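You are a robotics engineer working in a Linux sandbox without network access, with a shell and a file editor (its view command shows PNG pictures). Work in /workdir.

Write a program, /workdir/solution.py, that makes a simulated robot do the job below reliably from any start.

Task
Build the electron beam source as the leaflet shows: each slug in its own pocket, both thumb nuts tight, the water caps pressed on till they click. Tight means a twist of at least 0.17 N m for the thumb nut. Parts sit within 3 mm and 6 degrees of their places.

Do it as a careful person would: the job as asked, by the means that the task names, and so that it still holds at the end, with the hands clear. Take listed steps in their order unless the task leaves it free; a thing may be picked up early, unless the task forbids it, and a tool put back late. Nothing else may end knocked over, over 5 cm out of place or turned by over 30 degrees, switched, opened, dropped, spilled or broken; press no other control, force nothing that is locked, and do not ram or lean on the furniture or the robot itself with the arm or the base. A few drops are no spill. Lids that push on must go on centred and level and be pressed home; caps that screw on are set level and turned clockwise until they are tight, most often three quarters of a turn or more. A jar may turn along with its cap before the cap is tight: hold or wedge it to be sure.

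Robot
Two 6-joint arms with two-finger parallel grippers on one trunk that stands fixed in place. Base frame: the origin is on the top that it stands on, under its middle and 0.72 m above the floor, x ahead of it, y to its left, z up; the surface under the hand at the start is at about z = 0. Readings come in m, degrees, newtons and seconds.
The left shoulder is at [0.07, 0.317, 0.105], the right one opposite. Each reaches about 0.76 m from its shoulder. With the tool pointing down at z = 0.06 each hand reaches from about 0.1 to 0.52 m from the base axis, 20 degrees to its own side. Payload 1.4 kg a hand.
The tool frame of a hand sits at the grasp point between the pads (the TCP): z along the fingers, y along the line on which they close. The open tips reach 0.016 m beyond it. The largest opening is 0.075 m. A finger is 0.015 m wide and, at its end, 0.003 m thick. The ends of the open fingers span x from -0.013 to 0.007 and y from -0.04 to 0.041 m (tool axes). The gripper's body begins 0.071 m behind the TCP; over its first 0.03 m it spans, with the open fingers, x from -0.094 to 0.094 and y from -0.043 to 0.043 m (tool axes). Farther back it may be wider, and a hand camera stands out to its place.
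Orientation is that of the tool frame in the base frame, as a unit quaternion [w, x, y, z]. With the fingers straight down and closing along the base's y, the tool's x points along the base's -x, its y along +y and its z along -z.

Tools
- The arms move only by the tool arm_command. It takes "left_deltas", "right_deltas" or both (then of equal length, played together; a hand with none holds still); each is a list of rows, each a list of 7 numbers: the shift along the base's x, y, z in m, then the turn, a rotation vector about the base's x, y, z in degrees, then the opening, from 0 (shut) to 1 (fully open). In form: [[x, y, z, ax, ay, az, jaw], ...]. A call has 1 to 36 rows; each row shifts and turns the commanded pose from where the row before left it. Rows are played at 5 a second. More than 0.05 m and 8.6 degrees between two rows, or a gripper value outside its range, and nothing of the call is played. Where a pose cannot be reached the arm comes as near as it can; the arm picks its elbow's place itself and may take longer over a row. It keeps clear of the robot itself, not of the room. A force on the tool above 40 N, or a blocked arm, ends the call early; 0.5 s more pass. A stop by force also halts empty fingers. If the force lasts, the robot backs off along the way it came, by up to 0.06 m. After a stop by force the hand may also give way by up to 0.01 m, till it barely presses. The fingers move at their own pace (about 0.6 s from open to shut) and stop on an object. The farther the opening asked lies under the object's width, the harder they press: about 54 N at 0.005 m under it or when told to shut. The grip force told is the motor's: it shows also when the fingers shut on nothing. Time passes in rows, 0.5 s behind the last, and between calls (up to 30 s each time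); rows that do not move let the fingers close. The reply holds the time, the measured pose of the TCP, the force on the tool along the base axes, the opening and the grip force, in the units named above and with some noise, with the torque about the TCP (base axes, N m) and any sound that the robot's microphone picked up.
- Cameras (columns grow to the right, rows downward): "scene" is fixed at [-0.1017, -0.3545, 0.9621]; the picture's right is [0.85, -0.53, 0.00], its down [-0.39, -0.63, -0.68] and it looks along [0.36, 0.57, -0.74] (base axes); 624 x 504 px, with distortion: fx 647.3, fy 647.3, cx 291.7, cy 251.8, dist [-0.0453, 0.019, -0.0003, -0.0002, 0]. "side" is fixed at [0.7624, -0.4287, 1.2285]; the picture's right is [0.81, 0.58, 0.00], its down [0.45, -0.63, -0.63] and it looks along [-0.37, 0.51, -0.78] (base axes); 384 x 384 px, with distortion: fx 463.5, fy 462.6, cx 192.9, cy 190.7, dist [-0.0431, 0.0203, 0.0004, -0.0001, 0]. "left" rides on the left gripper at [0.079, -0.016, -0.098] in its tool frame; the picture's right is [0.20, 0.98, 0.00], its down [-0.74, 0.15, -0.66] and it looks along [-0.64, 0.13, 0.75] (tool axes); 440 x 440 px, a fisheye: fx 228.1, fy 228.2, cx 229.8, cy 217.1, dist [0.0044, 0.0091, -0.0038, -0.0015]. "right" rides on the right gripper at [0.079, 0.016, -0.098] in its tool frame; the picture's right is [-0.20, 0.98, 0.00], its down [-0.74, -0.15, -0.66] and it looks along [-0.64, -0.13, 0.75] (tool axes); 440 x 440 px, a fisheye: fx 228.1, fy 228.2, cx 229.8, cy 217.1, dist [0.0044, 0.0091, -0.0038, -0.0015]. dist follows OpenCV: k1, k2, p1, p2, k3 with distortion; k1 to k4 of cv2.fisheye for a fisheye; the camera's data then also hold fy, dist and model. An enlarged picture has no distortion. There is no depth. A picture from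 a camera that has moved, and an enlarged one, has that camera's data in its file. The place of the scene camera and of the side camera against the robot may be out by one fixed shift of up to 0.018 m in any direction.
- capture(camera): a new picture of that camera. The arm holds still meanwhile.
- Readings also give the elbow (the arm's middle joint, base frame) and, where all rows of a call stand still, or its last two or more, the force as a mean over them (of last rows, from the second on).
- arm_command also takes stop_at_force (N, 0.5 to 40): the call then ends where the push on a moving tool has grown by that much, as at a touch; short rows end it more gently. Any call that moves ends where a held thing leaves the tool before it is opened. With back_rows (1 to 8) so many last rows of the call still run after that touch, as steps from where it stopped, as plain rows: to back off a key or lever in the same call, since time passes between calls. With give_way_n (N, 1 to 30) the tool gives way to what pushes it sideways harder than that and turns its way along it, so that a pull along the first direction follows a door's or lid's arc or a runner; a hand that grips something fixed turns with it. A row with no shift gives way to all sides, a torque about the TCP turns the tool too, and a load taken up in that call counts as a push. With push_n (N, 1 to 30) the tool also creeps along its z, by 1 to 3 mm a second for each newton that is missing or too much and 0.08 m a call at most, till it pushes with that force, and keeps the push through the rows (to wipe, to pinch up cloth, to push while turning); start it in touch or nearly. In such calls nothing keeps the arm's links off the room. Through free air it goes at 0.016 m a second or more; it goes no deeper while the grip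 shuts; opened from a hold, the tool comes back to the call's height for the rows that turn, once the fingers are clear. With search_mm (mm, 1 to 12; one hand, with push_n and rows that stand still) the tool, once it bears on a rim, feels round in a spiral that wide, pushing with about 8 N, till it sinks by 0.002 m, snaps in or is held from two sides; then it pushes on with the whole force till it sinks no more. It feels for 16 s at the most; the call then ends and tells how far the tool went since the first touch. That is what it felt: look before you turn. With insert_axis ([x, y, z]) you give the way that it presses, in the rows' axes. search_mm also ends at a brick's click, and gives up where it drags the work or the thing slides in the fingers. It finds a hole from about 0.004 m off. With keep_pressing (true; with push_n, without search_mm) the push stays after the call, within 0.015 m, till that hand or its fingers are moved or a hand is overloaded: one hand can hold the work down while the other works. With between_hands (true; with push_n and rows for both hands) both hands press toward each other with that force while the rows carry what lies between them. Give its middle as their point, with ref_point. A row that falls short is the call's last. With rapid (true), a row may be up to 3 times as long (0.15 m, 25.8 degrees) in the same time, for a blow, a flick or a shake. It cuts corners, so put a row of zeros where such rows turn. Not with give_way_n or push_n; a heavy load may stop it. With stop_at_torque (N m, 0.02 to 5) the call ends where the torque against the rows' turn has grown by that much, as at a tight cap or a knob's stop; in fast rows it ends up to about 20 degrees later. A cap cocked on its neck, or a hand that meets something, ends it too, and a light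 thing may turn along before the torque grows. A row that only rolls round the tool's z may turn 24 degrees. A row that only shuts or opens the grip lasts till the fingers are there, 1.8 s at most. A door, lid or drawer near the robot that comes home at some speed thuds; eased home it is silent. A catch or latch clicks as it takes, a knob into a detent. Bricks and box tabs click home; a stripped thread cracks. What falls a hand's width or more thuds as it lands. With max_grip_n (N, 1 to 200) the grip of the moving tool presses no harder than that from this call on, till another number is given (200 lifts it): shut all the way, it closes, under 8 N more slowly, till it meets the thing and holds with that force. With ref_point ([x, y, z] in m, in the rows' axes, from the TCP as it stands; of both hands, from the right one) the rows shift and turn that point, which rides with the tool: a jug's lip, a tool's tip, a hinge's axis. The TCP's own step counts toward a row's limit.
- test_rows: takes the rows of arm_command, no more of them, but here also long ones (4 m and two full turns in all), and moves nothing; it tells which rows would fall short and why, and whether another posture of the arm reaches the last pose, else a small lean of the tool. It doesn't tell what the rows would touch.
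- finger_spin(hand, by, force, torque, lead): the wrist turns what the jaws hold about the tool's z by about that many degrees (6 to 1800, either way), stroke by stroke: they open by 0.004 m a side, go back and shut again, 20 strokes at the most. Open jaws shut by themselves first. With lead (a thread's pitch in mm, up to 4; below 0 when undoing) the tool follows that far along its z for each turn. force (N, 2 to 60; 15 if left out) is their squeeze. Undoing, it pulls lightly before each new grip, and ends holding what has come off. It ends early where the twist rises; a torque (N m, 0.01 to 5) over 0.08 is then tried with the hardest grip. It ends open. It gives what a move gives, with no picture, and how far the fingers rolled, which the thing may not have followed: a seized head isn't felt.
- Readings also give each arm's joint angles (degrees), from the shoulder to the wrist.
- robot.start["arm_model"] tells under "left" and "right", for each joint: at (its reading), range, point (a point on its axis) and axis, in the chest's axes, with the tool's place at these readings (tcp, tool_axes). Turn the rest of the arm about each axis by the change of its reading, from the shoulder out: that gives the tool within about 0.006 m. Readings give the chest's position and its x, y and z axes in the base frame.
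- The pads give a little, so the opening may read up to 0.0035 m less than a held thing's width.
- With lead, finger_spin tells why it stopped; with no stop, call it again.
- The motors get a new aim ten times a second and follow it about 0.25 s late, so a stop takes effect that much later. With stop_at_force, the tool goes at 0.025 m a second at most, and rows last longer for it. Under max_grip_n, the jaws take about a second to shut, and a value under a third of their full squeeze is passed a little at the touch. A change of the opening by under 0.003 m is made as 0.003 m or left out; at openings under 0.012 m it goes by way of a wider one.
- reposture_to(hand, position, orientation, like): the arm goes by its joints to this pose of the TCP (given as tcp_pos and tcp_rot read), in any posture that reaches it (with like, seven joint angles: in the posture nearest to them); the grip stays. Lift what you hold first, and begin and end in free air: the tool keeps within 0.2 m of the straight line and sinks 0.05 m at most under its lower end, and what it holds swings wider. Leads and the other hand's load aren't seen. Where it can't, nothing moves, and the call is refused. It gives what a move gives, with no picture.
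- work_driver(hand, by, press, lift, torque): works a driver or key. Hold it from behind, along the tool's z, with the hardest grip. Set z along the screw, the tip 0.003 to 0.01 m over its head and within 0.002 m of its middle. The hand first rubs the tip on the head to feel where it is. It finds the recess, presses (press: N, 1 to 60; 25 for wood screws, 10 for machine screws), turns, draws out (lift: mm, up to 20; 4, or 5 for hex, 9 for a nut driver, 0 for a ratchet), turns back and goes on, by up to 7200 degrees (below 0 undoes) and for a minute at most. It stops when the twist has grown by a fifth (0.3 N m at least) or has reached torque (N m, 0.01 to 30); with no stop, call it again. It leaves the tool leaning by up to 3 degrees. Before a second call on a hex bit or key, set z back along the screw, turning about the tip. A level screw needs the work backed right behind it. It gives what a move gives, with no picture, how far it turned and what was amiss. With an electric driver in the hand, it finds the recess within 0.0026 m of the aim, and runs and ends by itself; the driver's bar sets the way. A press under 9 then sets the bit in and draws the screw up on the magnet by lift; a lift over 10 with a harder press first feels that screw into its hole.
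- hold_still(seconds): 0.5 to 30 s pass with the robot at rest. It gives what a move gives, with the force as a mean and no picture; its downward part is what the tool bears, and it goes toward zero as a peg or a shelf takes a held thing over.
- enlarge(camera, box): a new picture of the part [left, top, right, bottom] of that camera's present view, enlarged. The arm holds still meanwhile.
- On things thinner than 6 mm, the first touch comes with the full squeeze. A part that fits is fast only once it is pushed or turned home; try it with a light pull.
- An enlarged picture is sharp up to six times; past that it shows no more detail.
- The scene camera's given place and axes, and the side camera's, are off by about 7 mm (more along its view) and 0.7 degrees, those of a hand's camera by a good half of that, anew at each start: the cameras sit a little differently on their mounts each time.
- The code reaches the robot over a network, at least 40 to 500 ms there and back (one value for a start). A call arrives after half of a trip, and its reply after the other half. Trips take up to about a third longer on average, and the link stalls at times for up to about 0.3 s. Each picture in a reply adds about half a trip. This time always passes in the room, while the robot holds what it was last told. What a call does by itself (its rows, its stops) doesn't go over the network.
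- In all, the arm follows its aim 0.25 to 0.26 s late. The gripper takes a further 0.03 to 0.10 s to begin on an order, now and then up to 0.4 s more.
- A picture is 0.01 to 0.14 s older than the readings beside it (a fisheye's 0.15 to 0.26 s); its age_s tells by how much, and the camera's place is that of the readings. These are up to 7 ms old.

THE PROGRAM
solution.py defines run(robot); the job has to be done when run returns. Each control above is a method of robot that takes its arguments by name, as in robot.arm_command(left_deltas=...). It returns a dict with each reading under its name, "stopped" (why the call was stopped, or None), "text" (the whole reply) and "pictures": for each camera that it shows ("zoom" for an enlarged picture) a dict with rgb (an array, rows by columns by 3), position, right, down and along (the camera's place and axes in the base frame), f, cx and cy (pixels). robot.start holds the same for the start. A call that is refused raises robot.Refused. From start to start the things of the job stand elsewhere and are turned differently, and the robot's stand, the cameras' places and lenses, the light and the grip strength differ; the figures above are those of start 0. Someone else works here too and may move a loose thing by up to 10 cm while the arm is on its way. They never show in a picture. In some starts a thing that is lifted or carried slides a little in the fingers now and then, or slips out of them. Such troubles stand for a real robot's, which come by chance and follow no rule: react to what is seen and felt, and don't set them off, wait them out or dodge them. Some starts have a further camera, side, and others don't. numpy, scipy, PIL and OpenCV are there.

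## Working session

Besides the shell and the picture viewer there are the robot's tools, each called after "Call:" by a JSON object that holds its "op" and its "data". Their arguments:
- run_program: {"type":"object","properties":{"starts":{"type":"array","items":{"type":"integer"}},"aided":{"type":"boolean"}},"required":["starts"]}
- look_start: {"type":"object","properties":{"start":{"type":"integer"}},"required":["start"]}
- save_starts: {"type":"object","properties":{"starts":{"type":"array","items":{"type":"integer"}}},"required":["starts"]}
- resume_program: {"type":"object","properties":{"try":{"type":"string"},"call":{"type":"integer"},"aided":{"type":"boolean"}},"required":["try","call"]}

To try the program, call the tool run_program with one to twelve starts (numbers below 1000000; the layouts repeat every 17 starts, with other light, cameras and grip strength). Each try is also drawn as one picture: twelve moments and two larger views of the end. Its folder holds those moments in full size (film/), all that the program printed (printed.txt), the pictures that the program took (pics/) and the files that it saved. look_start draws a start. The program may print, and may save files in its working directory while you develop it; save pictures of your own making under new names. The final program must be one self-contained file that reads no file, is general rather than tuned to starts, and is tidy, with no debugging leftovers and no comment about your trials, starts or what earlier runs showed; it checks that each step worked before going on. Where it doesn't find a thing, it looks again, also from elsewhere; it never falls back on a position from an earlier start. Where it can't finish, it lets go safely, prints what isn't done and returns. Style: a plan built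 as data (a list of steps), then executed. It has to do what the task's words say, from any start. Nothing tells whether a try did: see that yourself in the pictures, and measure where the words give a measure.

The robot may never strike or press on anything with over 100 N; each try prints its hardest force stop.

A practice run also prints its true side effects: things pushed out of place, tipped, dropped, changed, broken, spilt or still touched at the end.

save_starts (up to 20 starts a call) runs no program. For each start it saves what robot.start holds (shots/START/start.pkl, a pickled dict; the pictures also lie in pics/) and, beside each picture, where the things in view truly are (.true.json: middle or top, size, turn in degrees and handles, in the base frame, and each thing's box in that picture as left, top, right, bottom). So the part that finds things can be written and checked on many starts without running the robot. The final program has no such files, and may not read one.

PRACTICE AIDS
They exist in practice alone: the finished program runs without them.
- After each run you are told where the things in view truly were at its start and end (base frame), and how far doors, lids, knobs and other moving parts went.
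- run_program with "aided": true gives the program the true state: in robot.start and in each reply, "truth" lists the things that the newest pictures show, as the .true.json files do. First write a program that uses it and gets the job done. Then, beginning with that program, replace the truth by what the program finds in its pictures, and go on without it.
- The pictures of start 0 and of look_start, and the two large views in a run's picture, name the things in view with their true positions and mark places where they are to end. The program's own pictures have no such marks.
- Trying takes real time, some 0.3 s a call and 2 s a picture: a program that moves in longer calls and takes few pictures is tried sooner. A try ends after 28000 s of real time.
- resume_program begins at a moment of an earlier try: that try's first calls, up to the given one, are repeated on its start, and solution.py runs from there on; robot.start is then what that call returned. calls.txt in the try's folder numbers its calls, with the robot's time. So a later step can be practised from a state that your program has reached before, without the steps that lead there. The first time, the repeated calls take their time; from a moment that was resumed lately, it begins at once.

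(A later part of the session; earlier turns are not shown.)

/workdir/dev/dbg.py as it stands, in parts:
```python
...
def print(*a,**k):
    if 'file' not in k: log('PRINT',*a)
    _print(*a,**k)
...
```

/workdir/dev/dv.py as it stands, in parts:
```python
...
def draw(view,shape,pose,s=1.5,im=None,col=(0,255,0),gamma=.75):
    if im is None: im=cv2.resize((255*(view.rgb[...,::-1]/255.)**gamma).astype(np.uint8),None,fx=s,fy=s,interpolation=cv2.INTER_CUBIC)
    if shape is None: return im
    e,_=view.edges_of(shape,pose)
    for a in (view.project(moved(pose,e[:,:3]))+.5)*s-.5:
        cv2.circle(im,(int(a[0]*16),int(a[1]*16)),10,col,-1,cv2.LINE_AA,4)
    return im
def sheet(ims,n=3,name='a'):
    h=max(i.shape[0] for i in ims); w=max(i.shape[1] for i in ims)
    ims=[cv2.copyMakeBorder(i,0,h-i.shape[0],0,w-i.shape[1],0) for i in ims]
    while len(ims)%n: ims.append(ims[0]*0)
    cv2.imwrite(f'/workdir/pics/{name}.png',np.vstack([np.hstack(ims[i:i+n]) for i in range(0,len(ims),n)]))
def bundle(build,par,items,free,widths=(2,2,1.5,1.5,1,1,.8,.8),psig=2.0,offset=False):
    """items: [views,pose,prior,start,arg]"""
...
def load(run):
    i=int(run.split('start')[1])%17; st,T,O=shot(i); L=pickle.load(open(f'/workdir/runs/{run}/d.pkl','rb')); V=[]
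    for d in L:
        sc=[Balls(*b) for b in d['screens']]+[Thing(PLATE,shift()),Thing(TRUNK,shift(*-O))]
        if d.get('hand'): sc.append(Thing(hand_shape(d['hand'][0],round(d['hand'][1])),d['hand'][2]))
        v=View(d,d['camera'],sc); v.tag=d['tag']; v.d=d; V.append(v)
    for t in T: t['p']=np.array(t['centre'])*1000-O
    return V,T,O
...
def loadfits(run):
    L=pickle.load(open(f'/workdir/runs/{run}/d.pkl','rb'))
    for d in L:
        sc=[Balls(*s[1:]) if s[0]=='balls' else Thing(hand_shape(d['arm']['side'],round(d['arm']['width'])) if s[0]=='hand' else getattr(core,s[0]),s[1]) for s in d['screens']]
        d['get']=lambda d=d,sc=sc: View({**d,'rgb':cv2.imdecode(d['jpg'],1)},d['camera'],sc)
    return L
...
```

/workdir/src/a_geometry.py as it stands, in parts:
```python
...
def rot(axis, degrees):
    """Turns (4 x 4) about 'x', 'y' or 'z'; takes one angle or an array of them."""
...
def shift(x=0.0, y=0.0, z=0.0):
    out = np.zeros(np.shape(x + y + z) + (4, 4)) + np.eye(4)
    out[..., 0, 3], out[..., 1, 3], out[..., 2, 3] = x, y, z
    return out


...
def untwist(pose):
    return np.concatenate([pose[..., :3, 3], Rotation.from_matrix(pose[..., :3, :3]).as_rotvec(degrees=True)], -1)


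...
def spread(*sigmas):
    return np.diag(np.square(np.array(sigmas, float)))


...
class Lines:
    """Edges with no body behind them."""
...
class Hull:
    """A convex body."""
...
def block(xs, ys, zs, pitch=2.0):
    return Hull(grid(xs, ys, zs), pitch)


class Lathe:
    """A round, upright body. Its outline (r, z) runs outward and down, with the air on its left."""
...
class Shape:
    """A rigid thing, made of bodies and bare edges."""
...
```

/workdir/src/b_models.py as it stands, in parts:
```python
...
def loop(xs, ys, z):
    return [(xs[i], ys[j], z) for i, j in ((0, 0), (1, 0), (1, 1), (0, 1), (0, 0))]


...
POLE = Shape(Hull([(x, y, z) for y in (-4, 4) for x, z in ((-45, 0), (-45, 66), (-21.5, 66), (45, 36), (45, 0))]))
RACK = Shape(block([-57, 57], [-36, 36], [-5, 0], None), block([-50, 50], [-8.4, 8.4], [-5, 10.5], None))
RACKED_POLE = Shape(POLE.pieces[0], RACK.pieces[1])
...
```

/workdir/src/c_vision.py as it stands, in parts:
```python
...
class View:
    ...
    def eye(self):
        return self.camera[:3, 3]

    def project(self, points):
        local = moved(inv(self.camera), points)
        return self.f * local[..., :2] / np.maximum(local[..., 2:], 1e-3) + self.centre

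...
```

```bash
cd /workdir/src; cat g_skills.py h_plan.py i_run.py; cd ../dev; cat dbg.py x2.py t7.py sf.py mk.py; ls; ls ../runs
```

```text
# ----------------------------------------------------------------------------------------- skills

def widest_opening(arm, part, tool, wider):
    """The first of the openings at which the fingers stay clear of the part's neighbours."""
    joints, things = arm.joints_for(tool)[None], arm.cell.obstacles(arm, part)
    gaps = [arm.clearance(joints, things, part.kind.width + extra, cap=6)[0] for extra in wider]
    return part.kind.width + next(extra for extra, gap in zip(wider, gaps) if gap > min(1.5, max(gaps) - 0.2))


def take(leg):
    """Looks at the part from close by, grips it and lifts it."""
    arm, part, cell = leg.arm, leg.part, leg.arm.cell
    arm.jaw = min(part.kind.width + 30, STROKE)
    arm.travel(arm.joints_for(shift(z=LIFT) @ leg.start @ leg.hold))
    part.pose = leg.start
    cell.confirm(arm, part)
    if norm(part.pose[:2, 3] - leg.start[:2, 3]) > 10:
        raise Trouble(f'the {part.name} has been moved')
    arm.jaw = widest_opening(arm, part, part.pose @ leg.hold, (22, 18, 14, 10, 8, 6))
    above = shift(z=(part.corners[:, 2].max() - (part.pose @ leg.hold)[2, 3] + FINGERTIP + 5).clip(10, 30))
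    arm.insist(arm.reach(above @ part.pose @ leg.hold, rest=2))
    cell.confirm(arm, part)
    grip = part.pose @ leg.hold
    arm.settle(above @ grip, 0.8)
    arm.insist(arm.reach(grip, 5.0, stop_at_force=14))
    arm.settle(grip, 0.6)
    arm.set_jaw(0)
    if not -5 < arm.width - part.kind.width < 3:
        raise Trouble(f'the fingers closed to {arm.width:.0f} mm on the {part.name}')
    arm.load, arm.held, part.seated = part, inv(arm.tool) @ part.pose, False
    arm.held[1, 3] = 0
    arm.insist(arm.slide(np.r_[0, 0, LIFT, 0, 0, 0]))


def inspect_load(arm):
    """Measures how the part sits in the fingers."""
    part = arm.load
    view = arm.look_at(moved(arm.tool @ arm.held, part.shape.corners), 10)
    axes = np.kron(np.eye(2), arm.held[:3, :3])
    free = 0.5 if part.shape is not CROSS else 4
    for doubt in (1, 3):
        prior = axes.T @ spread(doubt, 0.4, doubt, 0.7, 3 * doubt, 1 + free) @ axes
        found = fit(part.shape, part.pose, prior, view, part)
        if found.score > 0.55:
            arm.held, part.pose = inv(arm.tool) @ found.pose, found.pose
            return
    raise Trouble(f'the {part.name} does not show in the fingers')


def line_up(arm, pose, sight):
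    """Brings the held part to a pose in free air."""
    if sight and not arm.look_at_plate():
        raise Trouble('the plate does not show')
    inspect_load(arm)
    arm.settle(pose @ inv(arm.held))


def lower(arm, pose, force=10.0):
    """Lowers the held part to a pose till it bears; tells how far above it it came to rest."""
    arm.reach(shift(z=-3) @ pose @ inv(arm.held), 4.0, rest=2, stop_at_force=force)
    return (arm.tool @ arm.held)[2, 3] - pose[2, 3]


def feel_in(arm, pose, force=10.0):
    """Feels round for the hole with a part that bears on a rim, and pushes it in."""
    arm.send([], 5, push_n=force, search_mm=4, insert_axis=[0, 0, -1])
    return (arm.tool @ arm.held)[2, 3] - pose[2, 3]


def let_go(arm, lift):
    """Opens the fingers round the part and draws the hand up."""
    part = arm.load
    part.pose = arm.tool @ arm.held
    arm.slide(step_between(arm.aim, arm.reading) * [0, 0, 1, 0, 0, 0], rest=0)
    arm.load = None
    arm.set_jaw(widest_opening(arm, part, arm.tool, (10, 8, 6)))
    arm.insist(arm.slide(np.r_[0, 0, lift, 0, 0, 0], 8.0))


def set_down(arm, pose):
    """Leaves the held part on the bench."""
    part = arm.load
    arm.travel(arm.joints_for(shift(z=LIFT) @ pose @ inv(arm.held)))
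    line_up(arm, shift(z=8) @ pose, sight=False)
    lower(arm, shift(z=-2) @ pose, 8.0)
    let_go(arm, LIFT)
    part.pose = pose if tilt(pose) > 45 else shift(*pose[:2, 3]) @ rot('z', heading(pose[:, 0]))
    arm.cell.confirm(arm, part)


def offer(arm, step, seat):
    """Lines the held part up just over where it can first touch."""
    arm.travel(arm.joints_for(shift(z=step.lift) @ seat @ inv(arm.held)))
    for height in (step.depth + 4, step.depth + 2):
        line_up(arm, shift(z=height) @ seat, sight=True)


def seat(arm, step, pose):
    part = arm.load
    offer(arm, step, pose)
    short = lower(arm, pose)
    print(f'{part.name}: short {short:.1f}', arm.reply['stopped'])
    if short > 2.0:
        short = feel_in(arm, pose)
        print(f'{part.name}: felt {short:.1f}', arm.reply['stopped'])
    if short > 2.0:
        raise Trouble(f'the {part.name} stops {short:.0f} mm short of its seat')
    let_go(arm, step.lift)
    part.pose = pose
    check(arm, part, pose)


def check(arm, part, pose):
    arm.look_at_plate()
    found = fit(part.shape, pose, spread_at(pose, 1.5, 1, 2, 2), arm.look_at(part.corners), part)
    print('  check', untwist(inv(pose) @ found.pose).round(1), round(found.score, 2), round(found.share, 2))
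    part.seated = True


# ------------------------------------------------------------------------------------------- plan

@dataclass(frozen=True, eq=False)
class Step:
    part: str
    seat: np.ndarray        # the part's pose when the step is done
    depth: float            # how far it goes down from where it can first touch
    finish: str = 'seat'    # 'seat', 'tighten' or 'press'
    slant: float = 35.0     # how far the hand may lean meanwhile

    @property
    def lift(self):
        return max(self.depth + 15, LIFT - self.seat[2, 3])


SLUG_POCKETS = {'green': (1, 1), 'yellow': (1, -1), 'white': (-1, -1), 'orange': (-1, 1)}
PLAN = [
    *[Step('liner', shift(*POCKETS[pocket], 43.1), 8.6) for pocket in SLUG_POCKETS.values()],
    *[Step(f'{colour} slug', shift(*POCKETS[pocket], 47), 13.3) for colour, pocket in SLUG_POCKETS.items()],
    Step('cross', shift(15, 0, 42), 18.3),
    *[Step('pole piece', shift(*slot, 12), 14.5) for slot in SLOTS.values()],
    *[Step('insulator', shift(*stud, 12), 44) for stud in STUDS.values()],
    Step('emitter', shift(-93, 0, 30) @ rot('z', 90), 26),
    *[Step('nut', shift(*stud, 44), 12, 'tighten', slant=1) for stud in STUDS.values()],
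    Step('blue cap', shift(*NIPPLES[1], 39.8), 17.2, 'press'),
    Step('red cap', shift(*NIPPLES[-1], 39.8), 17.2, 'press')]


def carry_out(cell, step):
    for _ in range(8):
        try:
            parts = [part for part in cell.parts if part.name == step.part and not part.seated]
            if not parts:
                cell.search([step.part])
                continue
            for part in parts:
                if not part.ends_known:
                    cell.tell_ends(part)
            leg = choose_leg(cell, parts, step)
            cell.call(leg.arm)
            take(leg)
            if leg.final:
                return seat(leg.arm, step, leg.end)
            set_down(leg.arm, leg.end)
        except Trouble as trouble:
            print(f'{step.part}: {trouble}')
            if any(arm.load for arm in cell.arms):
                raise
    raise Trouble('too many tries')


def prepare(robot):
    cell = Cell(robot, [step.part for step in PLAN])
    cell.place_cameras()
    for arm in cell.arms:
        cell.calibrate(arm)
        cell.find_leaflet(arm)
        cell.park(arm)
    cell.search(cell.kit)
    cell.surveyed = True
    return cell
import pickle, time, sys, traceback
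np.set_printoptions(linewidth=200,suppress=True,precision=1)
LOG=[]; LOGF=open('log.txt','w'); T0=time.process_time(); STATE={'n':0,'truth':None,'time':0}
def log(*a): print(f'[{STATE["n"]} t{STATE["time"]:.0f}]',*a,file=LOGF,flush=True)
class Spy:
    def __init__(s,r): s.r=r; s.start=r.start; s.Refused=r.Refused
    def __getattr__(s,name):
        def call(**k):
            out=getattr(s.r,name)(**k); STATE['n']+=1
            if out.get('truth'): STATE['truth']=out['truth']
            STATE['time']=out.get('time',STATE['time'])
            if out.get('stopped'): log('STOP',name,out['stopped'])
            if any(w in out['text'].lower() for w in('sound','heard','click','thud','crack','short')) or name not in('arm_command','enlarge'): log('TEXT',' | '.join(l for l in out['text'].split('\n') if not l.startswith(('left_','right_','chest','time')))[:500])
            return out
        return call
_fit=fit
SHAPES={id(v):k for k,v in list(globals().items()) if isinstance(v,Shape)}
def fit(shape,start,prior,v,but=None,tries=2):
    f=_fit(shape,start,prior,v,but,tries); who=sys._getframe(1).f_code.co_name
    if who in('examine','sight'): who=sys._getframe(2).f_code.co_name
    if who!='sightings':
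        name=SHAPES.get(id(shape),'?')
        log(' fit',who,name,f'{f.score:.2f} sh{f.share:.2f}',step_between(start,f.pose),'at',f.pose[:3,3])
        LOG.append(dict(n=STATE['n'],who=who,shape=name,start=start,prior=prior,pose=f.pose,score=f.score,jpg=cv2.imencode('.png',v.rgb)[1],f=v.f,cx=v.centre[0]+.4,cy=v.centre[1]+.4,camera=v.camera,truth=STATE['truth'],
            screens=[('balls',s.middles,s.radii) if isinstance(s,Balls) else (SHAPES.get(id(s.shape),'hand'),s.pose) for s in v.screens if s is not but],arm=getattr(v,'arm',None)))
    return f
_view=Arm.view
def view(self,box):
    v=_view(self,box); v.arm=dict(side=self.side,width=self.width,joints=self.joints,tool=self.tool,errors=self.errors,mount=self.mount,stand=self.cell.stand); return v
Arm.view=view
def traced(f):
    def g(*a,**k):
        log(f.__name__); return f(*a,**k)
    return g
_choose=choose_leg
def choose_leg(cell,parts,step):
    l=_choose(cell,parts,step); log('LEG',step.part,l.arm.side,'cost',round(l.cost),'hold',round(np.degrees(np.arccos(-l.hold[2,2]))),'from',l.start[:3,3],'to',l.end[:3,3],'j',l.arm.joints_for(l.start@l.hold).round(),l.arm.joints_for(l.end@l.hold).round()); return l
_print=print
def print(*a,**k):
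    if 'file' not in k: log('PRINT',*a)
    _print(*a,**k)
def finish():
    _print('cpu',round(time.process_time()-T0),'calls',STATE['n']); pickle.dump(LOG,open('d.pkl','wb'))
def save_state(cell,tag):
    A=[{k:v for k,v in vars(a).items() if k not in('cell','robot','camera','load','reply')}|{'load':cell.parts.index(a.load) if a.load else None,'reply':{k:v for k,v in a.reply.items() if k!='pictures'}} for a in cell.arms]
    S=dict(arms=A,stand=cell.stand,posts=[(p.camera.name,p.lens) for p in cell.posts],racks=[r.pose for r in cell.racks],leaflet=cell.leaflet.pose,parts=[(p.kind.name,p.pose,p.name,p.seated,p.ends_known) for p in cell.parts],n=STATE['n'],start=STATE['start'])
    pickle.dump(S,open(f'state_{STATE["n"]}.pkl','wb')); log('STATE',tag,STATE['n'])
def load_state(robot,path):
    S=pickle.load(open(path,'rb')); r=Spy(robot); r.start=STATE['start']=S['start']; STATE['n']=S['n']; cell=Cell(r,[s.part for s in PLAN])
    cell.stand=S['stand']; cell.posts=[Post(cell,Camera(r,n),l) for n,l in S['posts']]; cell.racks=[Thing(RACK,p) for p in S['racks']]; cell.leaflet=Thing(LEAFLET,S['leaflet']); cell.surveyed=True
    for k,pose,name,seated,known in S['parts']:
        p=Part(KINDS[k],pose,name.split()[0] if len(KINDS[k].colours)>1 else (KINDS[k].colours or [None])[0]); p.seated,p.ends_known=seated,known; cell.parts.append(p)
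    for a,d in zip(cell.arms,S['arms']):
        vars(a).update(d); a.load=None if d['load'] is None else cell.parts[d['load']]
    return cell
def begin(robot):
    STATE['start']={k:v for k,v in robot.start.items() if k!='truth'}; cell=prepare(Spy(robot)); print('missing',dict(cell.missing()),'leaflet',untwist(cell.leaflet.pose)); return cell
def tr(name): return [(t['centre'],t['yaw'],t['tilt']) for t in STATE['truth'] or [] if name in t['name']]
def run(robot):
    try:
        cell=begin(robot)
        for k in range(11,14): save_state(cell,k); carry_out(cell,PLAN[k])
        save_state(cell,14)
    except Trouble as e: print('gave up',e)
    finally: finish()
from t4 import *
import core
for r,i in (('008_start1',1),('008_start5',5),('008_start0',0),('008_start11',11)):
    c=fake_cell(i); c.parts=[]; c.racks=[]; c.surveyed=False; V,T,O=load(r); tiles=[v for v in V if v.tag=='tile']; t=time.time(); c.leaflet=Thing(LEAFLET,{1:shift(224,-42)@rot('z',3.4),5:shift(230,-114)@rot('z',-3.4),0:shift(202,93)@rot('z',3),11:shift(216,23)@rot('z',4)}[i])
    for v in tiles: v.camera=shift(z=2)@v.camera
    cells = grid(np.arange(*BENCH[0], 10), np.arange(*BENCH[1], 10), [8]); cells=cells[PLATE.distance(cells)>3]
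    class F:
        def view(s,b): s.v=tiles[b]; s.v.screens=s.v.screens[:2]+c.screens(); return s.v
        def look_at(s,p): return s.v
    for k in range(len(tiles)): c.detect(F(),k,cells)
    print(dict(c.missing()),round(time.time()-t),[(p.name,round(min(norm(t['p']-p.middle) for t in T),1) if 'cap' not in p.name else p.middle.round()) for p in c.parts])
from dv import *
L=loadfits(sys.argv[1]); a,b=int(sys.argv[2]),int(sys.argv[3]); showfits([d for d in L if a<=d['n']<=b and (len(sys.argv)<5 or d['who'] in sys.argv[4:] or d['shape'] in sys.argv[4:])][:16])
import sys,glob,os
os.chdir(os.path.dirname(os.path.abspath(__file__)))
src=''.join(open(f).read() for f in sorted(glob.glob('../src/[a-z]_*.py')))
open('core.py','w').write(src)
if len(sys.argv)>1:
    open('../solution.py','w').write(src+''.join('\n\n'+open(a).read() for a in sys.argv[1:] if a!='final'))
ba.py
cal.pkl
cal1.py
cal2.py
cal3.py
core.py
dbg.py
dv.py
e1.py
e2.py
e3.py
fg0.py
fg1.py
fg2.py
fing.py
finger.json
geo.py
kin.py
lf.py
lib0.py
m1.py
mk.py
ok.py
par.json
pl.py
plate.json
pt.py
pt2.py
room.py
sc.pkl
sc.py
sf.py
t.py
t2.py
t3.py
t4.py
t5.py
t6.py
t7.py
t8.py
v1.py
v2.py
wl.py
x1.py
x2.py
002_start0
003_start0
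004_start0
005_start0
006_start0
007_start1
007_start2
007_start4
008_start0
008_start1
008_start11
008_start5
009_start1
010_start1
011_start1
011_start5
```

View /workdir/start0/pics/000_scene.png

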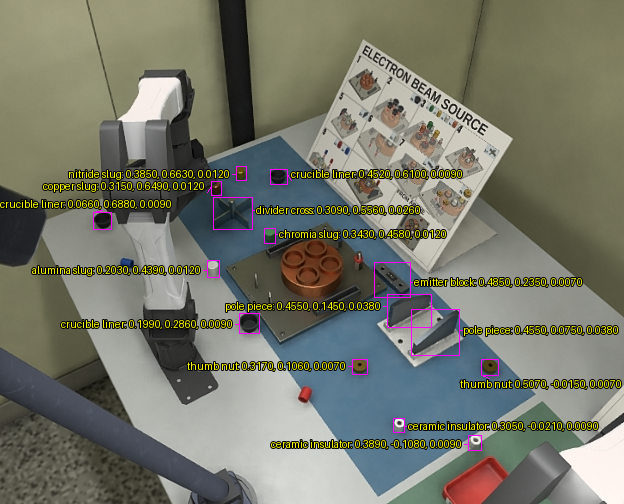

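```bash
cd /workdir/dev; cat dv.py t4.py; python - <<'E'
import json,glob
for s in sorted(glob.glob('../shots/*'),key=lambda p:int(p.split('/')[-1])):
    f=glob.glob(s+'/pics/*scene.true.json')
    if not f: print(s); continue
    T=json.load(open(f[0])); T=T if isinstance(T,list) else T.get('things',T)
    print(s.split('/')[-1],[(t.get('centre',t.get('middle')),t.get('yaw',t.get('turn'))) for t in T if 'pole' in t['name']])
E
```

```text
from core import *
import pickle,json,time,sys,os
np.set_printoptions(linewidth=200,suppress=True,precision=2)
def camera_of(p,O=(0,0,0)): return frame(p['right'],p['down'],p['along'],np.array(p['position'])*1000-O)
def draw(view,shape,pose,s=1.5,im=None,col=(0,255,0),gamma=.75):
    if im is None: im=cv2.resize((255*(view.rgb[...,::-1]/255.)**gamma).astype(np.uint8),None,fx=s,fy=s,interpolation=cv2.INTER_CUBIC)
    if shape is None: return im
    e,_=view.edges_of(shape,pose)
    for a in (view.project(moved(pose,e[:,:3]))+.5)*s-.5:
        cv2.circle(im,(int(a[0]*16),int(a[1]*16)),10,col,-1,cv2.LINE_AA,4)
    return im
def sheet(ims,n=3,name='a'):
    h=max(i.shape[0] for i in ims); w=max(i.shape[1] for i in ims)
    ims=[cv2.copyMakeBorder(i,0,h-i.shape[0],0,w-i.shape[1],0) for i in ims]
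    while len(ims)%n: ims.append(ims[0]*0)
    cv2.imwrite(f'/workdir/pics/{name}.png',np.vstack([np.hstack(ims[i:i+n]) for i in range(0,len(ims),n)]))
def bundle(build,par,items,free,widths=(2,2,1.5,1.5,1,1,.8,.8),psig=2.0,offset=False):
    """items: [views,pose,prior,start,arg]"""
    par=dict(par); p0=dict(par); n=len(free)+2; off=np.zeros(2)
    for w in widths:
        H=np.zeros((n+6*len(items),)*2); b=np.zeros(len(H)); sc=[]
        for i,k in enumerate(free): H[i,i]+=1/psig**2; b[i]+=(p0[k]-par[k])/psig**2
        H[n-2,n-2]+=1 if offset else 1e9; H[n-1,n-1]+=1 if offset else 1e9
        cache={}
        for j,it in enumerate(items):
            views,pose,prior,start,arg=it; ix=np.r_[np.arange(n),n+6*j+np.arange(6)]
            for v in views:
                a=v.arg if hasattr(v,'arg') else arg
                if a not in cache: cache[a]=[build(par,a)]+[build({**par,k:par[k]+1e-3},a) for k in free]
                S=cache[a]; eye=moved(inv(pose),[v.eye])[0]
                E=[np.vstack([p.edges(eye) for p in s.pieces]) for s in S]
                m=~S[0].hides(E[0][:,:3]+E[0][:,6:],eye)&v.sees(moved(pose,E[0][:,:3]))
                if m.sum()<5: continue
                u,nn,J=v.trace(pose,E[0][m]); scale=v.f/norm(moved(pose,E[0][m,:3])-v.eye,axis=1)
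                Jp=[]
                for e in E[1:]:
                    d=((v.project(moved(pose,e[m,:3]))-u)*nn).sum(1)/1e-3 if len(e)==len(m) else 0*scale
                    Jp.append(np.where(np.abs(d)<10*scale,d,0))
                J=np.c_[np.array(Jp).T,nn,np.einsum('ni,nij->nj',nn,J)]
                ww=w*max(1,np.median(scale)/4)
                o,s=v.peaks(u,nn,ww); bel=s*np.exp(-.5*(o/ww)**2); sc.append(bel.max(1).mean()); bel/=bel.sum(1,keepdims=True)+.15
                H[np.ix_(ix,ix)]+=J.T@(J*bel.sum(1)[:,None])/ww**2; b[ix]+=J.T@(bel*o).sum(1)/ww**2
            s_=slice(n+6*j,n+6*j+6); H[s_,s_]+=inv(prior); b[s_]-=inv(prior)@untwist(inv(start)@pose)
        x=np.linalg.solve(H,b)
        for i,k in enumerate(free): par[k]+=x[i]
        off+=x[n-2:n]
        for j,it in enumerate(items):
            it[1]=it[1]@twist(x[n+6*j:n+6*j+6])
            for v in it[0]: v.centre=v.centre+x[n-2:n]
    sd=np.sqrt(np.diag(inv(H)))
    print('score',round(np.mean(sc),3),'off',off,' '.join(f'{k}={par[k]:.2f}({sd[i]:.2f})' for i,k in enumerate(free)))
    return par
def oproj(p,c):
    m=p.get('model'); fy=p.get('fy',p['f'])
    if m=='fisheye':
        r=np.hypot(c[...,0],c[...,1])+1e-12; th=np.arctan2(r,c[...,2]); k=p['dist']
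        s=th*(1+k[0]*th**2+k[1]*th**4+k[2]*th**6+k[3]*th**8)/r; x,y=c[...,0]*s,c[...,1]*s
    else:
        x,y=c[...,0]/c[...,2],c[...,1]/c[...,2]
        if m=='radial':
            k=p['dist']; r2=x*x+y*y; s=1+k[0]*r2+k[1]*r2**2+k[4]*r2**3
            x,y=x*s+2*k[2]*x*y+k[3]*(r2+2*x*x), y*s+k[2]*(r2+2*y*y)+2*k[3]*x*y
    return np.stack([p['f']*x+p['cx'],fy*y+p['cy']],-1)
def fake(p,f=None,c=None,size=None):
    f=f or p['f']; size=size or p['rgb'].shape[1::-1]; c=(p['cx'],p['cy']) if c is None else c
    x,y=np.meshgrid(np.arange(size[0])+.5,np.arange(size[1])+.5); u=(oproj(p,np.dstack([(x-c[0])/f,(y-c[1])/f,1+0*x]))-.5).astype(np.float32)
    return dict(rgb=cv2.remap(p['rgb'],u,None,cv2.INTER_CUBIC),f=f,cx=c[0],cy=c[1],**{k:p[k] for k in('position','right','down','along')})
def shot(i):
    st=pickle.load(open(f'/workdir/shots/{i}/start.pkl','rb')); T={}
    for cam in st['pictures']:
        for t in json.load(open(f'/workdir/shots/{i}/pics/000_{cam}.true.json'))['things']: T[tuple(t['centre'])]=t
    T=list(T.values()); pole=max([t['centre'] for t in T if t['name']=='pole piece'],key=lambda c:c[1])
    return st,T,np.array([pole[0]*1000-110,pole[1]*1000+180,0])
def load(run):
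    i=int(run.split('start')[1])%17; st,T,O=shot(i); L=pickle.load(open(f'/workdir/runs/{run}/d.pkl','rb')); V=[]
    for d in L:
        sc=[Balls(*b) for b in d['screens']]+[Thing(PLATE,shift()),Thing(TRUNK,shift(*-O))]
        if d.get('hand'): sc.append(Thing(hand_shape(d['hand'][0],round(d['hand'][1])),d['hand'][2]))
        v=View(d,d['camera'],sc); v.tag=d['tag']; v.d=d; V.append(v)
    for t in T: t['p']=np.array(t['centre'])*1000-O
    return V,T,O
import core
def loadfits(run):
    L=pickle.load(open(f'/workdir/runs/{run}/d.pkl','rb'))
    for d in L:
        sc=[Balls(*s[1:]) if s[0]=='balls' else Thing(hand_shape(d['arm']['side'],round(d['arm']['width'])) if s[0]=='hand' else getattr(core,s[0]),s[1]) for s in d['screens']]
        d['get']=lambda d=d,sc=sc: View({**d,'rgb':cv2.imdecode(d['jpg'],1)},d['camera'],sc)
    return L
def showfits(ds,n=4,size=380,name='a'):
    ims=[]
    for d in ds:
        v=d['get'](); im=draw(v,getattr(core,d['shape'],None),d['pose'],size/v.size[0]); cv2.putText(im,f"{d['n']} {d['who']} {d['score']:.2f}",(4,14),0,.5,(0,0,255),1); ims.append(im)
    sheet(ims,n,name)
from dv import *
NAMES={'crucible liner':('liner',None),'copper slug':('slug','orange'),'alumina slug':('slug','white'),'nitride slug':('slug','yellow'),'chromia slug':('slug','green'),'divider cross':('cross',None),'pole piece':('pole piece',None),'ceramic insulator':('insulator',None),'emitter block':('emitter',None),'thumb nut':('nut',None)}
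def fake_cell(i):
    st,T,O=shot(i)
    class R: start=st
    c=Cell(R,[s.part for s in PLAN]); c.stand=shift(*-O); c.leaflet=Thing(LEAFLET,shift(205))
    for t in T:
        k,col=NAMES[t['name']]; p=np.array(t['centre'])*1000-O
        yaw=t['yaw']+90*(k=='pole piece')
        c.add(Part(KINDS[k],shift(p[0],p[1],5*(k=='pole piece'))@rot('z',yaw),col))
    c.surveyed=True
    for a in c.arms:
        swing, out = grid(np.arange(-20, 61, 10), [160, 200, 240]).T
        s = solve(rot('z', swing if a.side == 'left' else -swing) @ shift(out, 0, 150) @ rot('y', -5) @ DOWN)
        a.parking=s[np.argmax(np.where(a.clearance(s,c.obstacles(a)[:-1])>22,swing-out/4,-1e9))]; a.joints=a.parking
    return c
if __name__=='__main__':
  for i in map(int,sys.argv[1:]):
    c=fake_cell(i); t=time.time(); out=[]; rng=np.random.default_rng(i)
    for step in PLAN:
        if 'cap' in step.part: c.parts.append(Part(KINDS['cap'],shift(rng.uniform(-150,-50),rng.uniform(150,300)*np.sign(step.seat[1,3]))@rot('z',rng.uniform(0,360))@lying(KINDS['cap']),step.part.split()[0]))
        s=''
        for k in range(5):
            parts=[p for p in c.parts if p.name==step.part and not p.seated]
            if not parts: s='none'; break
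            try: leg=choose_leg(c,parts,step)
            except Trouble: s+='FAIL'+str([(p.middle[:2]-c.stand[:2,3]).round() for p in parts]); break
            s+=f'{leg.arm.side[0]}{np.degrees(np.arccos(-leg.hold[2,2])):.0f}'+(f'({leg.cost:.0f})' if k==0 else '')
            leg.part.pose=leg.end if leg.final or tilt(leg.end)>45 else shift(*leg.end[:2,3])@rot('z',heading(leg.end[:,0]))
            if leg.final: leg.part.seated=True; break
            s+='>'
        out.append(step.part.split()[-1][:3]+':'+s)
    print(i,round(time.time()-t),' '.join(out),flush=True)
0 [([0.455, 0.145, 0.038], -90.0), ([0.455, 0.075, 0.038], 90.0)]
1 [([0.455, -0.155, 0.038], -90.0), ([0.455, -0.225, 0.038], 90.0)]
2 [([0.455, -0.255, 0.038], -90.0), ([0.455, -0.325, 0.038], 90.0)]
3 [([0.455, -0.255, 0.038], -90.0), ([0.455, -0.325, 0.038], 90.0)]
4 [([0.455, 0.045, 0.038], -90.0), ([0.455, -0.025, 0.038], 90.0)]
5 [([0.455, -0.205, 0.038], -90.0), ([0.455, -0.275, 0.038], 90.0)]
6 [([0.405, -0.205, 0.038], -90.0), ([0.405, -0.275, 0.038], 90.0)]
7 [([0.455, 0.045, 0.038], -90.0), ([0.455, -0.025, 0.038], 90.0)]
8 [([0.455, -0.255, 0.038], -90.0), ([0.455, -0.325, 0.038], 90.0)]
9 [([0.455, 0.045, 0.038], -90.0), ([0.455, -0.025, 0.038], 90.0)]
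10 [([0.405, -0.005, 0.038], -90.0), ([0.405, -0.075, 0.038], 90.0)]
11 [([0.355, -0.255, 0.038], -90.0), ([0.355, -0.325, 0.038], 90.0)]
12 [([0.455, -0.255, 0.038], -90.0), ([0.455, -0.325, 0.038], 90.0)]
13 [([0.405, -0.255, 0.038], -90.0), ([0.405, -0.325, 0.038], 90.0)]
14 [([0.455, 0.145, 0.038], -90.0), ([0.455, 0.075, 0.038], 90.0)]
15 [([0.455, -0.155, 0.038], -90.0), ([0.455, -0.225, 0.038], 90.0)]
16 [([0.455, -0.155, 0.038], -90.0), ([0.455, -0.225, 0.038], 90.0)]
```

```bash
cd /workdir/dev; cat > t9.py <<'E'
from t4 import *
ims=[]
for r,i in (('008_start1',1),('008_start5',5),('008_start0',0),('008_start11',11)):
    V,T,O=load(r)
    for v in V:
        if v.tag!='tile': continue
        v.camera=shift(z=2)@v.camera
        u=v.project(np.array([[110,-215,20.]]))[0]
        if (u>90).all() and (u<v.size-90).all():
            s=2
            im=draw(v,None,None,s)
            for p in (shift(110,-180,5),shift(110,-250,5)@rot('z',180)): draw(v,RACKED_POLE,p,s,im)
            a=(u*s).astype(int); ims.append(im[max(0,a[1]-240):a[1]+240,max(0,a[0]-250):a[0]+250]); print(r,v.eye.round(),v.f)
sheet(ims[:9],3)
E
python t9.py
```

```text
008_start5 [703. -72. 628.] 1590.6
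008_start0 [-437. -689.  964.] 1926.5
008_start11 [-318.   77.  605.] 749.7
```

View /workdir/pics/a.png

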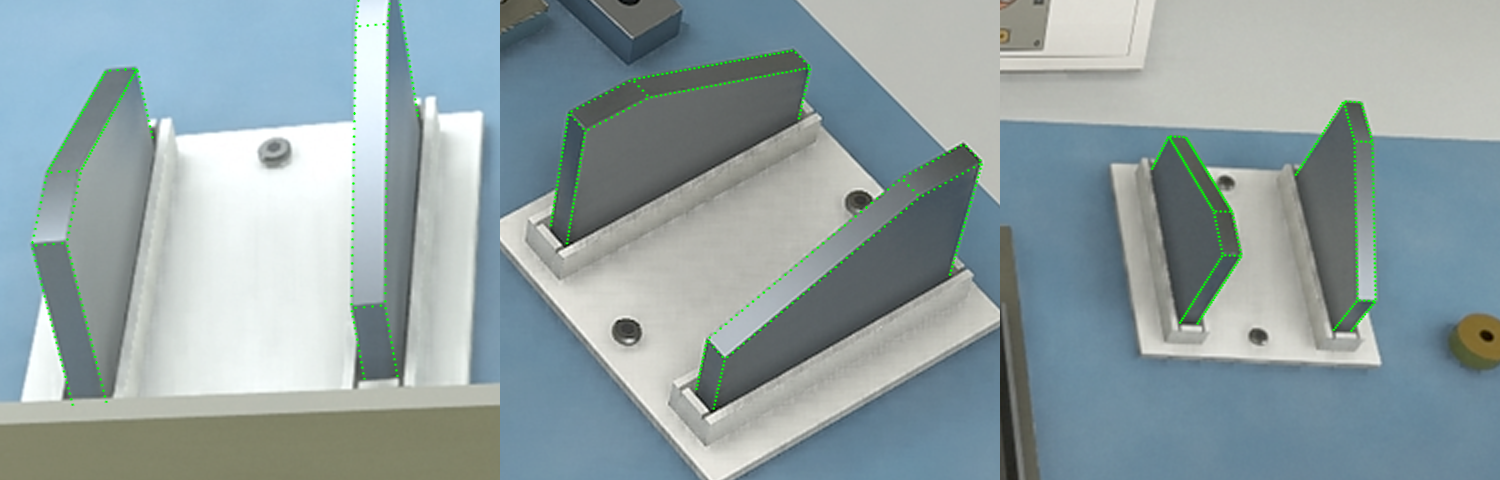

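```bash
cd /workdir/dev; cat > t10.py <<'E'
from t4 import *
items=[]
def build(p,arg):
    P=[block([-p['bx'],p['bx']],[-p['by'],p['by']],[0,p['bz']],None),Lines(loop([-p['bx'],p['bx']],[-p['by'],p['by']],p['bz']),pitch=2.9)]
    for s in (1,-1):
        P+=[Hull([(s*x,35*s+y,z+p['pz']) for x,y,z in POLE.corners],2.9),
            block([-p['hx'],p['hx']],[35*s-p['hy'],35*s+p['hy']],[p['bz'],p['hz']],2.93),
            Lathe([(0,p['sz']),(p['sr'],p['sz']),(p['sr'],p['bz'])],s*p['sx'],0,2.1)]
    return Shape(*P)
par=dict(bx=57,by=57,bz=5,pz=5,hx=49.5,hy=8.4,hz=19,sz=7.5,sr=4.3,sx=45)
for r,i in (('008_start1',1),('008_start5',5),('008_start0',0),('008_start11',11)):
    V,T,O=load(r)
    for v in V:
        if v.tag!='tile': continue
        v.camera=shift(z=2)@v.camera
        u=v.project(np.array([[110,-215,20.]]))[0]
        if (u>20).all() and (u<v.size-20).all():
            items.append([[v],shift(110,-215),spread(2,2,.5,.2,.2,.5),shift(110,-215),0]); print(r,v.eye.round())
L=loadfits('011_start1')
for d in [d for d in L if d['shape']=='POLE' and d['who']=='confirm'][:1]:
    v=d['get'](); items.append([[v],shift(110,-215),spread(2,2,.5,.2,.2,.5),shift(110,-215),0]); v.screens=[s for s in v.screens if getattr(s,'shape',None) not in(POLE,RACK)]
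par=bundle(build,par,items,list(par),widths=(4,4,3,3,2,2,1.5,1.5,1,1,.8,.8),psig=3)
ims=[]
for it in items:
    v=it[0][0]; u=v.project(np.array([[110,-215,20.]]))[0]; s=2; im=draw(v,build(par,0),it[1],s); a=(u*s).astype(int); ims.append(im[max(0,a[1]-240):a[1]+240,max(0,a[0]-250):a[0]+250]); print(untwist(it[1]))
sheet(ims[:6],3)
E
python t10.py
```

```text
008_start1 [683. -75. 701.]
008_start1 [683. -75. 701.]
008_start1 [683. -75. 701.]
008_start1 [683. -75. 701.]
008_start5 [703. -72. 628.]
008_start5 [703. -72. 628.]
008_start5 [703. -72. 628.]
008_start5 [703. -72. 628.]
008_start0 [-437. -689.  964.]
008_start11 [-318.   77.  605.]
008_start11 [-318.   77.  605.]
score 0.679 off [-0. -0.] bx=56.13(0.04) by=55.15(0.03) bz=3.35(0.23) pz=3.90(0.21) hx=50.07(0.06) hy=7.54(0.02) hz=20.24(0.23) sz=6.97(0.24) sr=3.99(0.03) sx=44.84(0.05)
[ 108.28 -215.6    -0.41   -0.11    0.06   -0.12]
[ 107.99 -215.6    -0.69   -0.      0.02   -0.06]
[ 108.55 -215.6     0.04   -0.21   -0.1    -0.03]
[ 108.47 -215.6    -0.1    -0.08   -0.08   -0.05]
[ 108.37 -215.74    0.12   -0.18   -0.01   -0.06]
[ 107.73 -215.78   -0.32   -0.14   -0.07   -0.13]
[ 107.68 -215.66   -0.27   -0.04   -0.18   -0.12]
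[ 107.38 -215.72   -0.37   -0.12   -0.32   -0.13]
[ 110.58 -214.81    0.47   -0.45    0.03   -0.15]
[ 110.31 -214.87    0.82    0.38   -0.04    0.04]
[ 110.46 -214.81    0.75    0.32   -0.      0.13]
[ 109.83 -215.99   -0.1    -0.03   -0.01    0.02]
```

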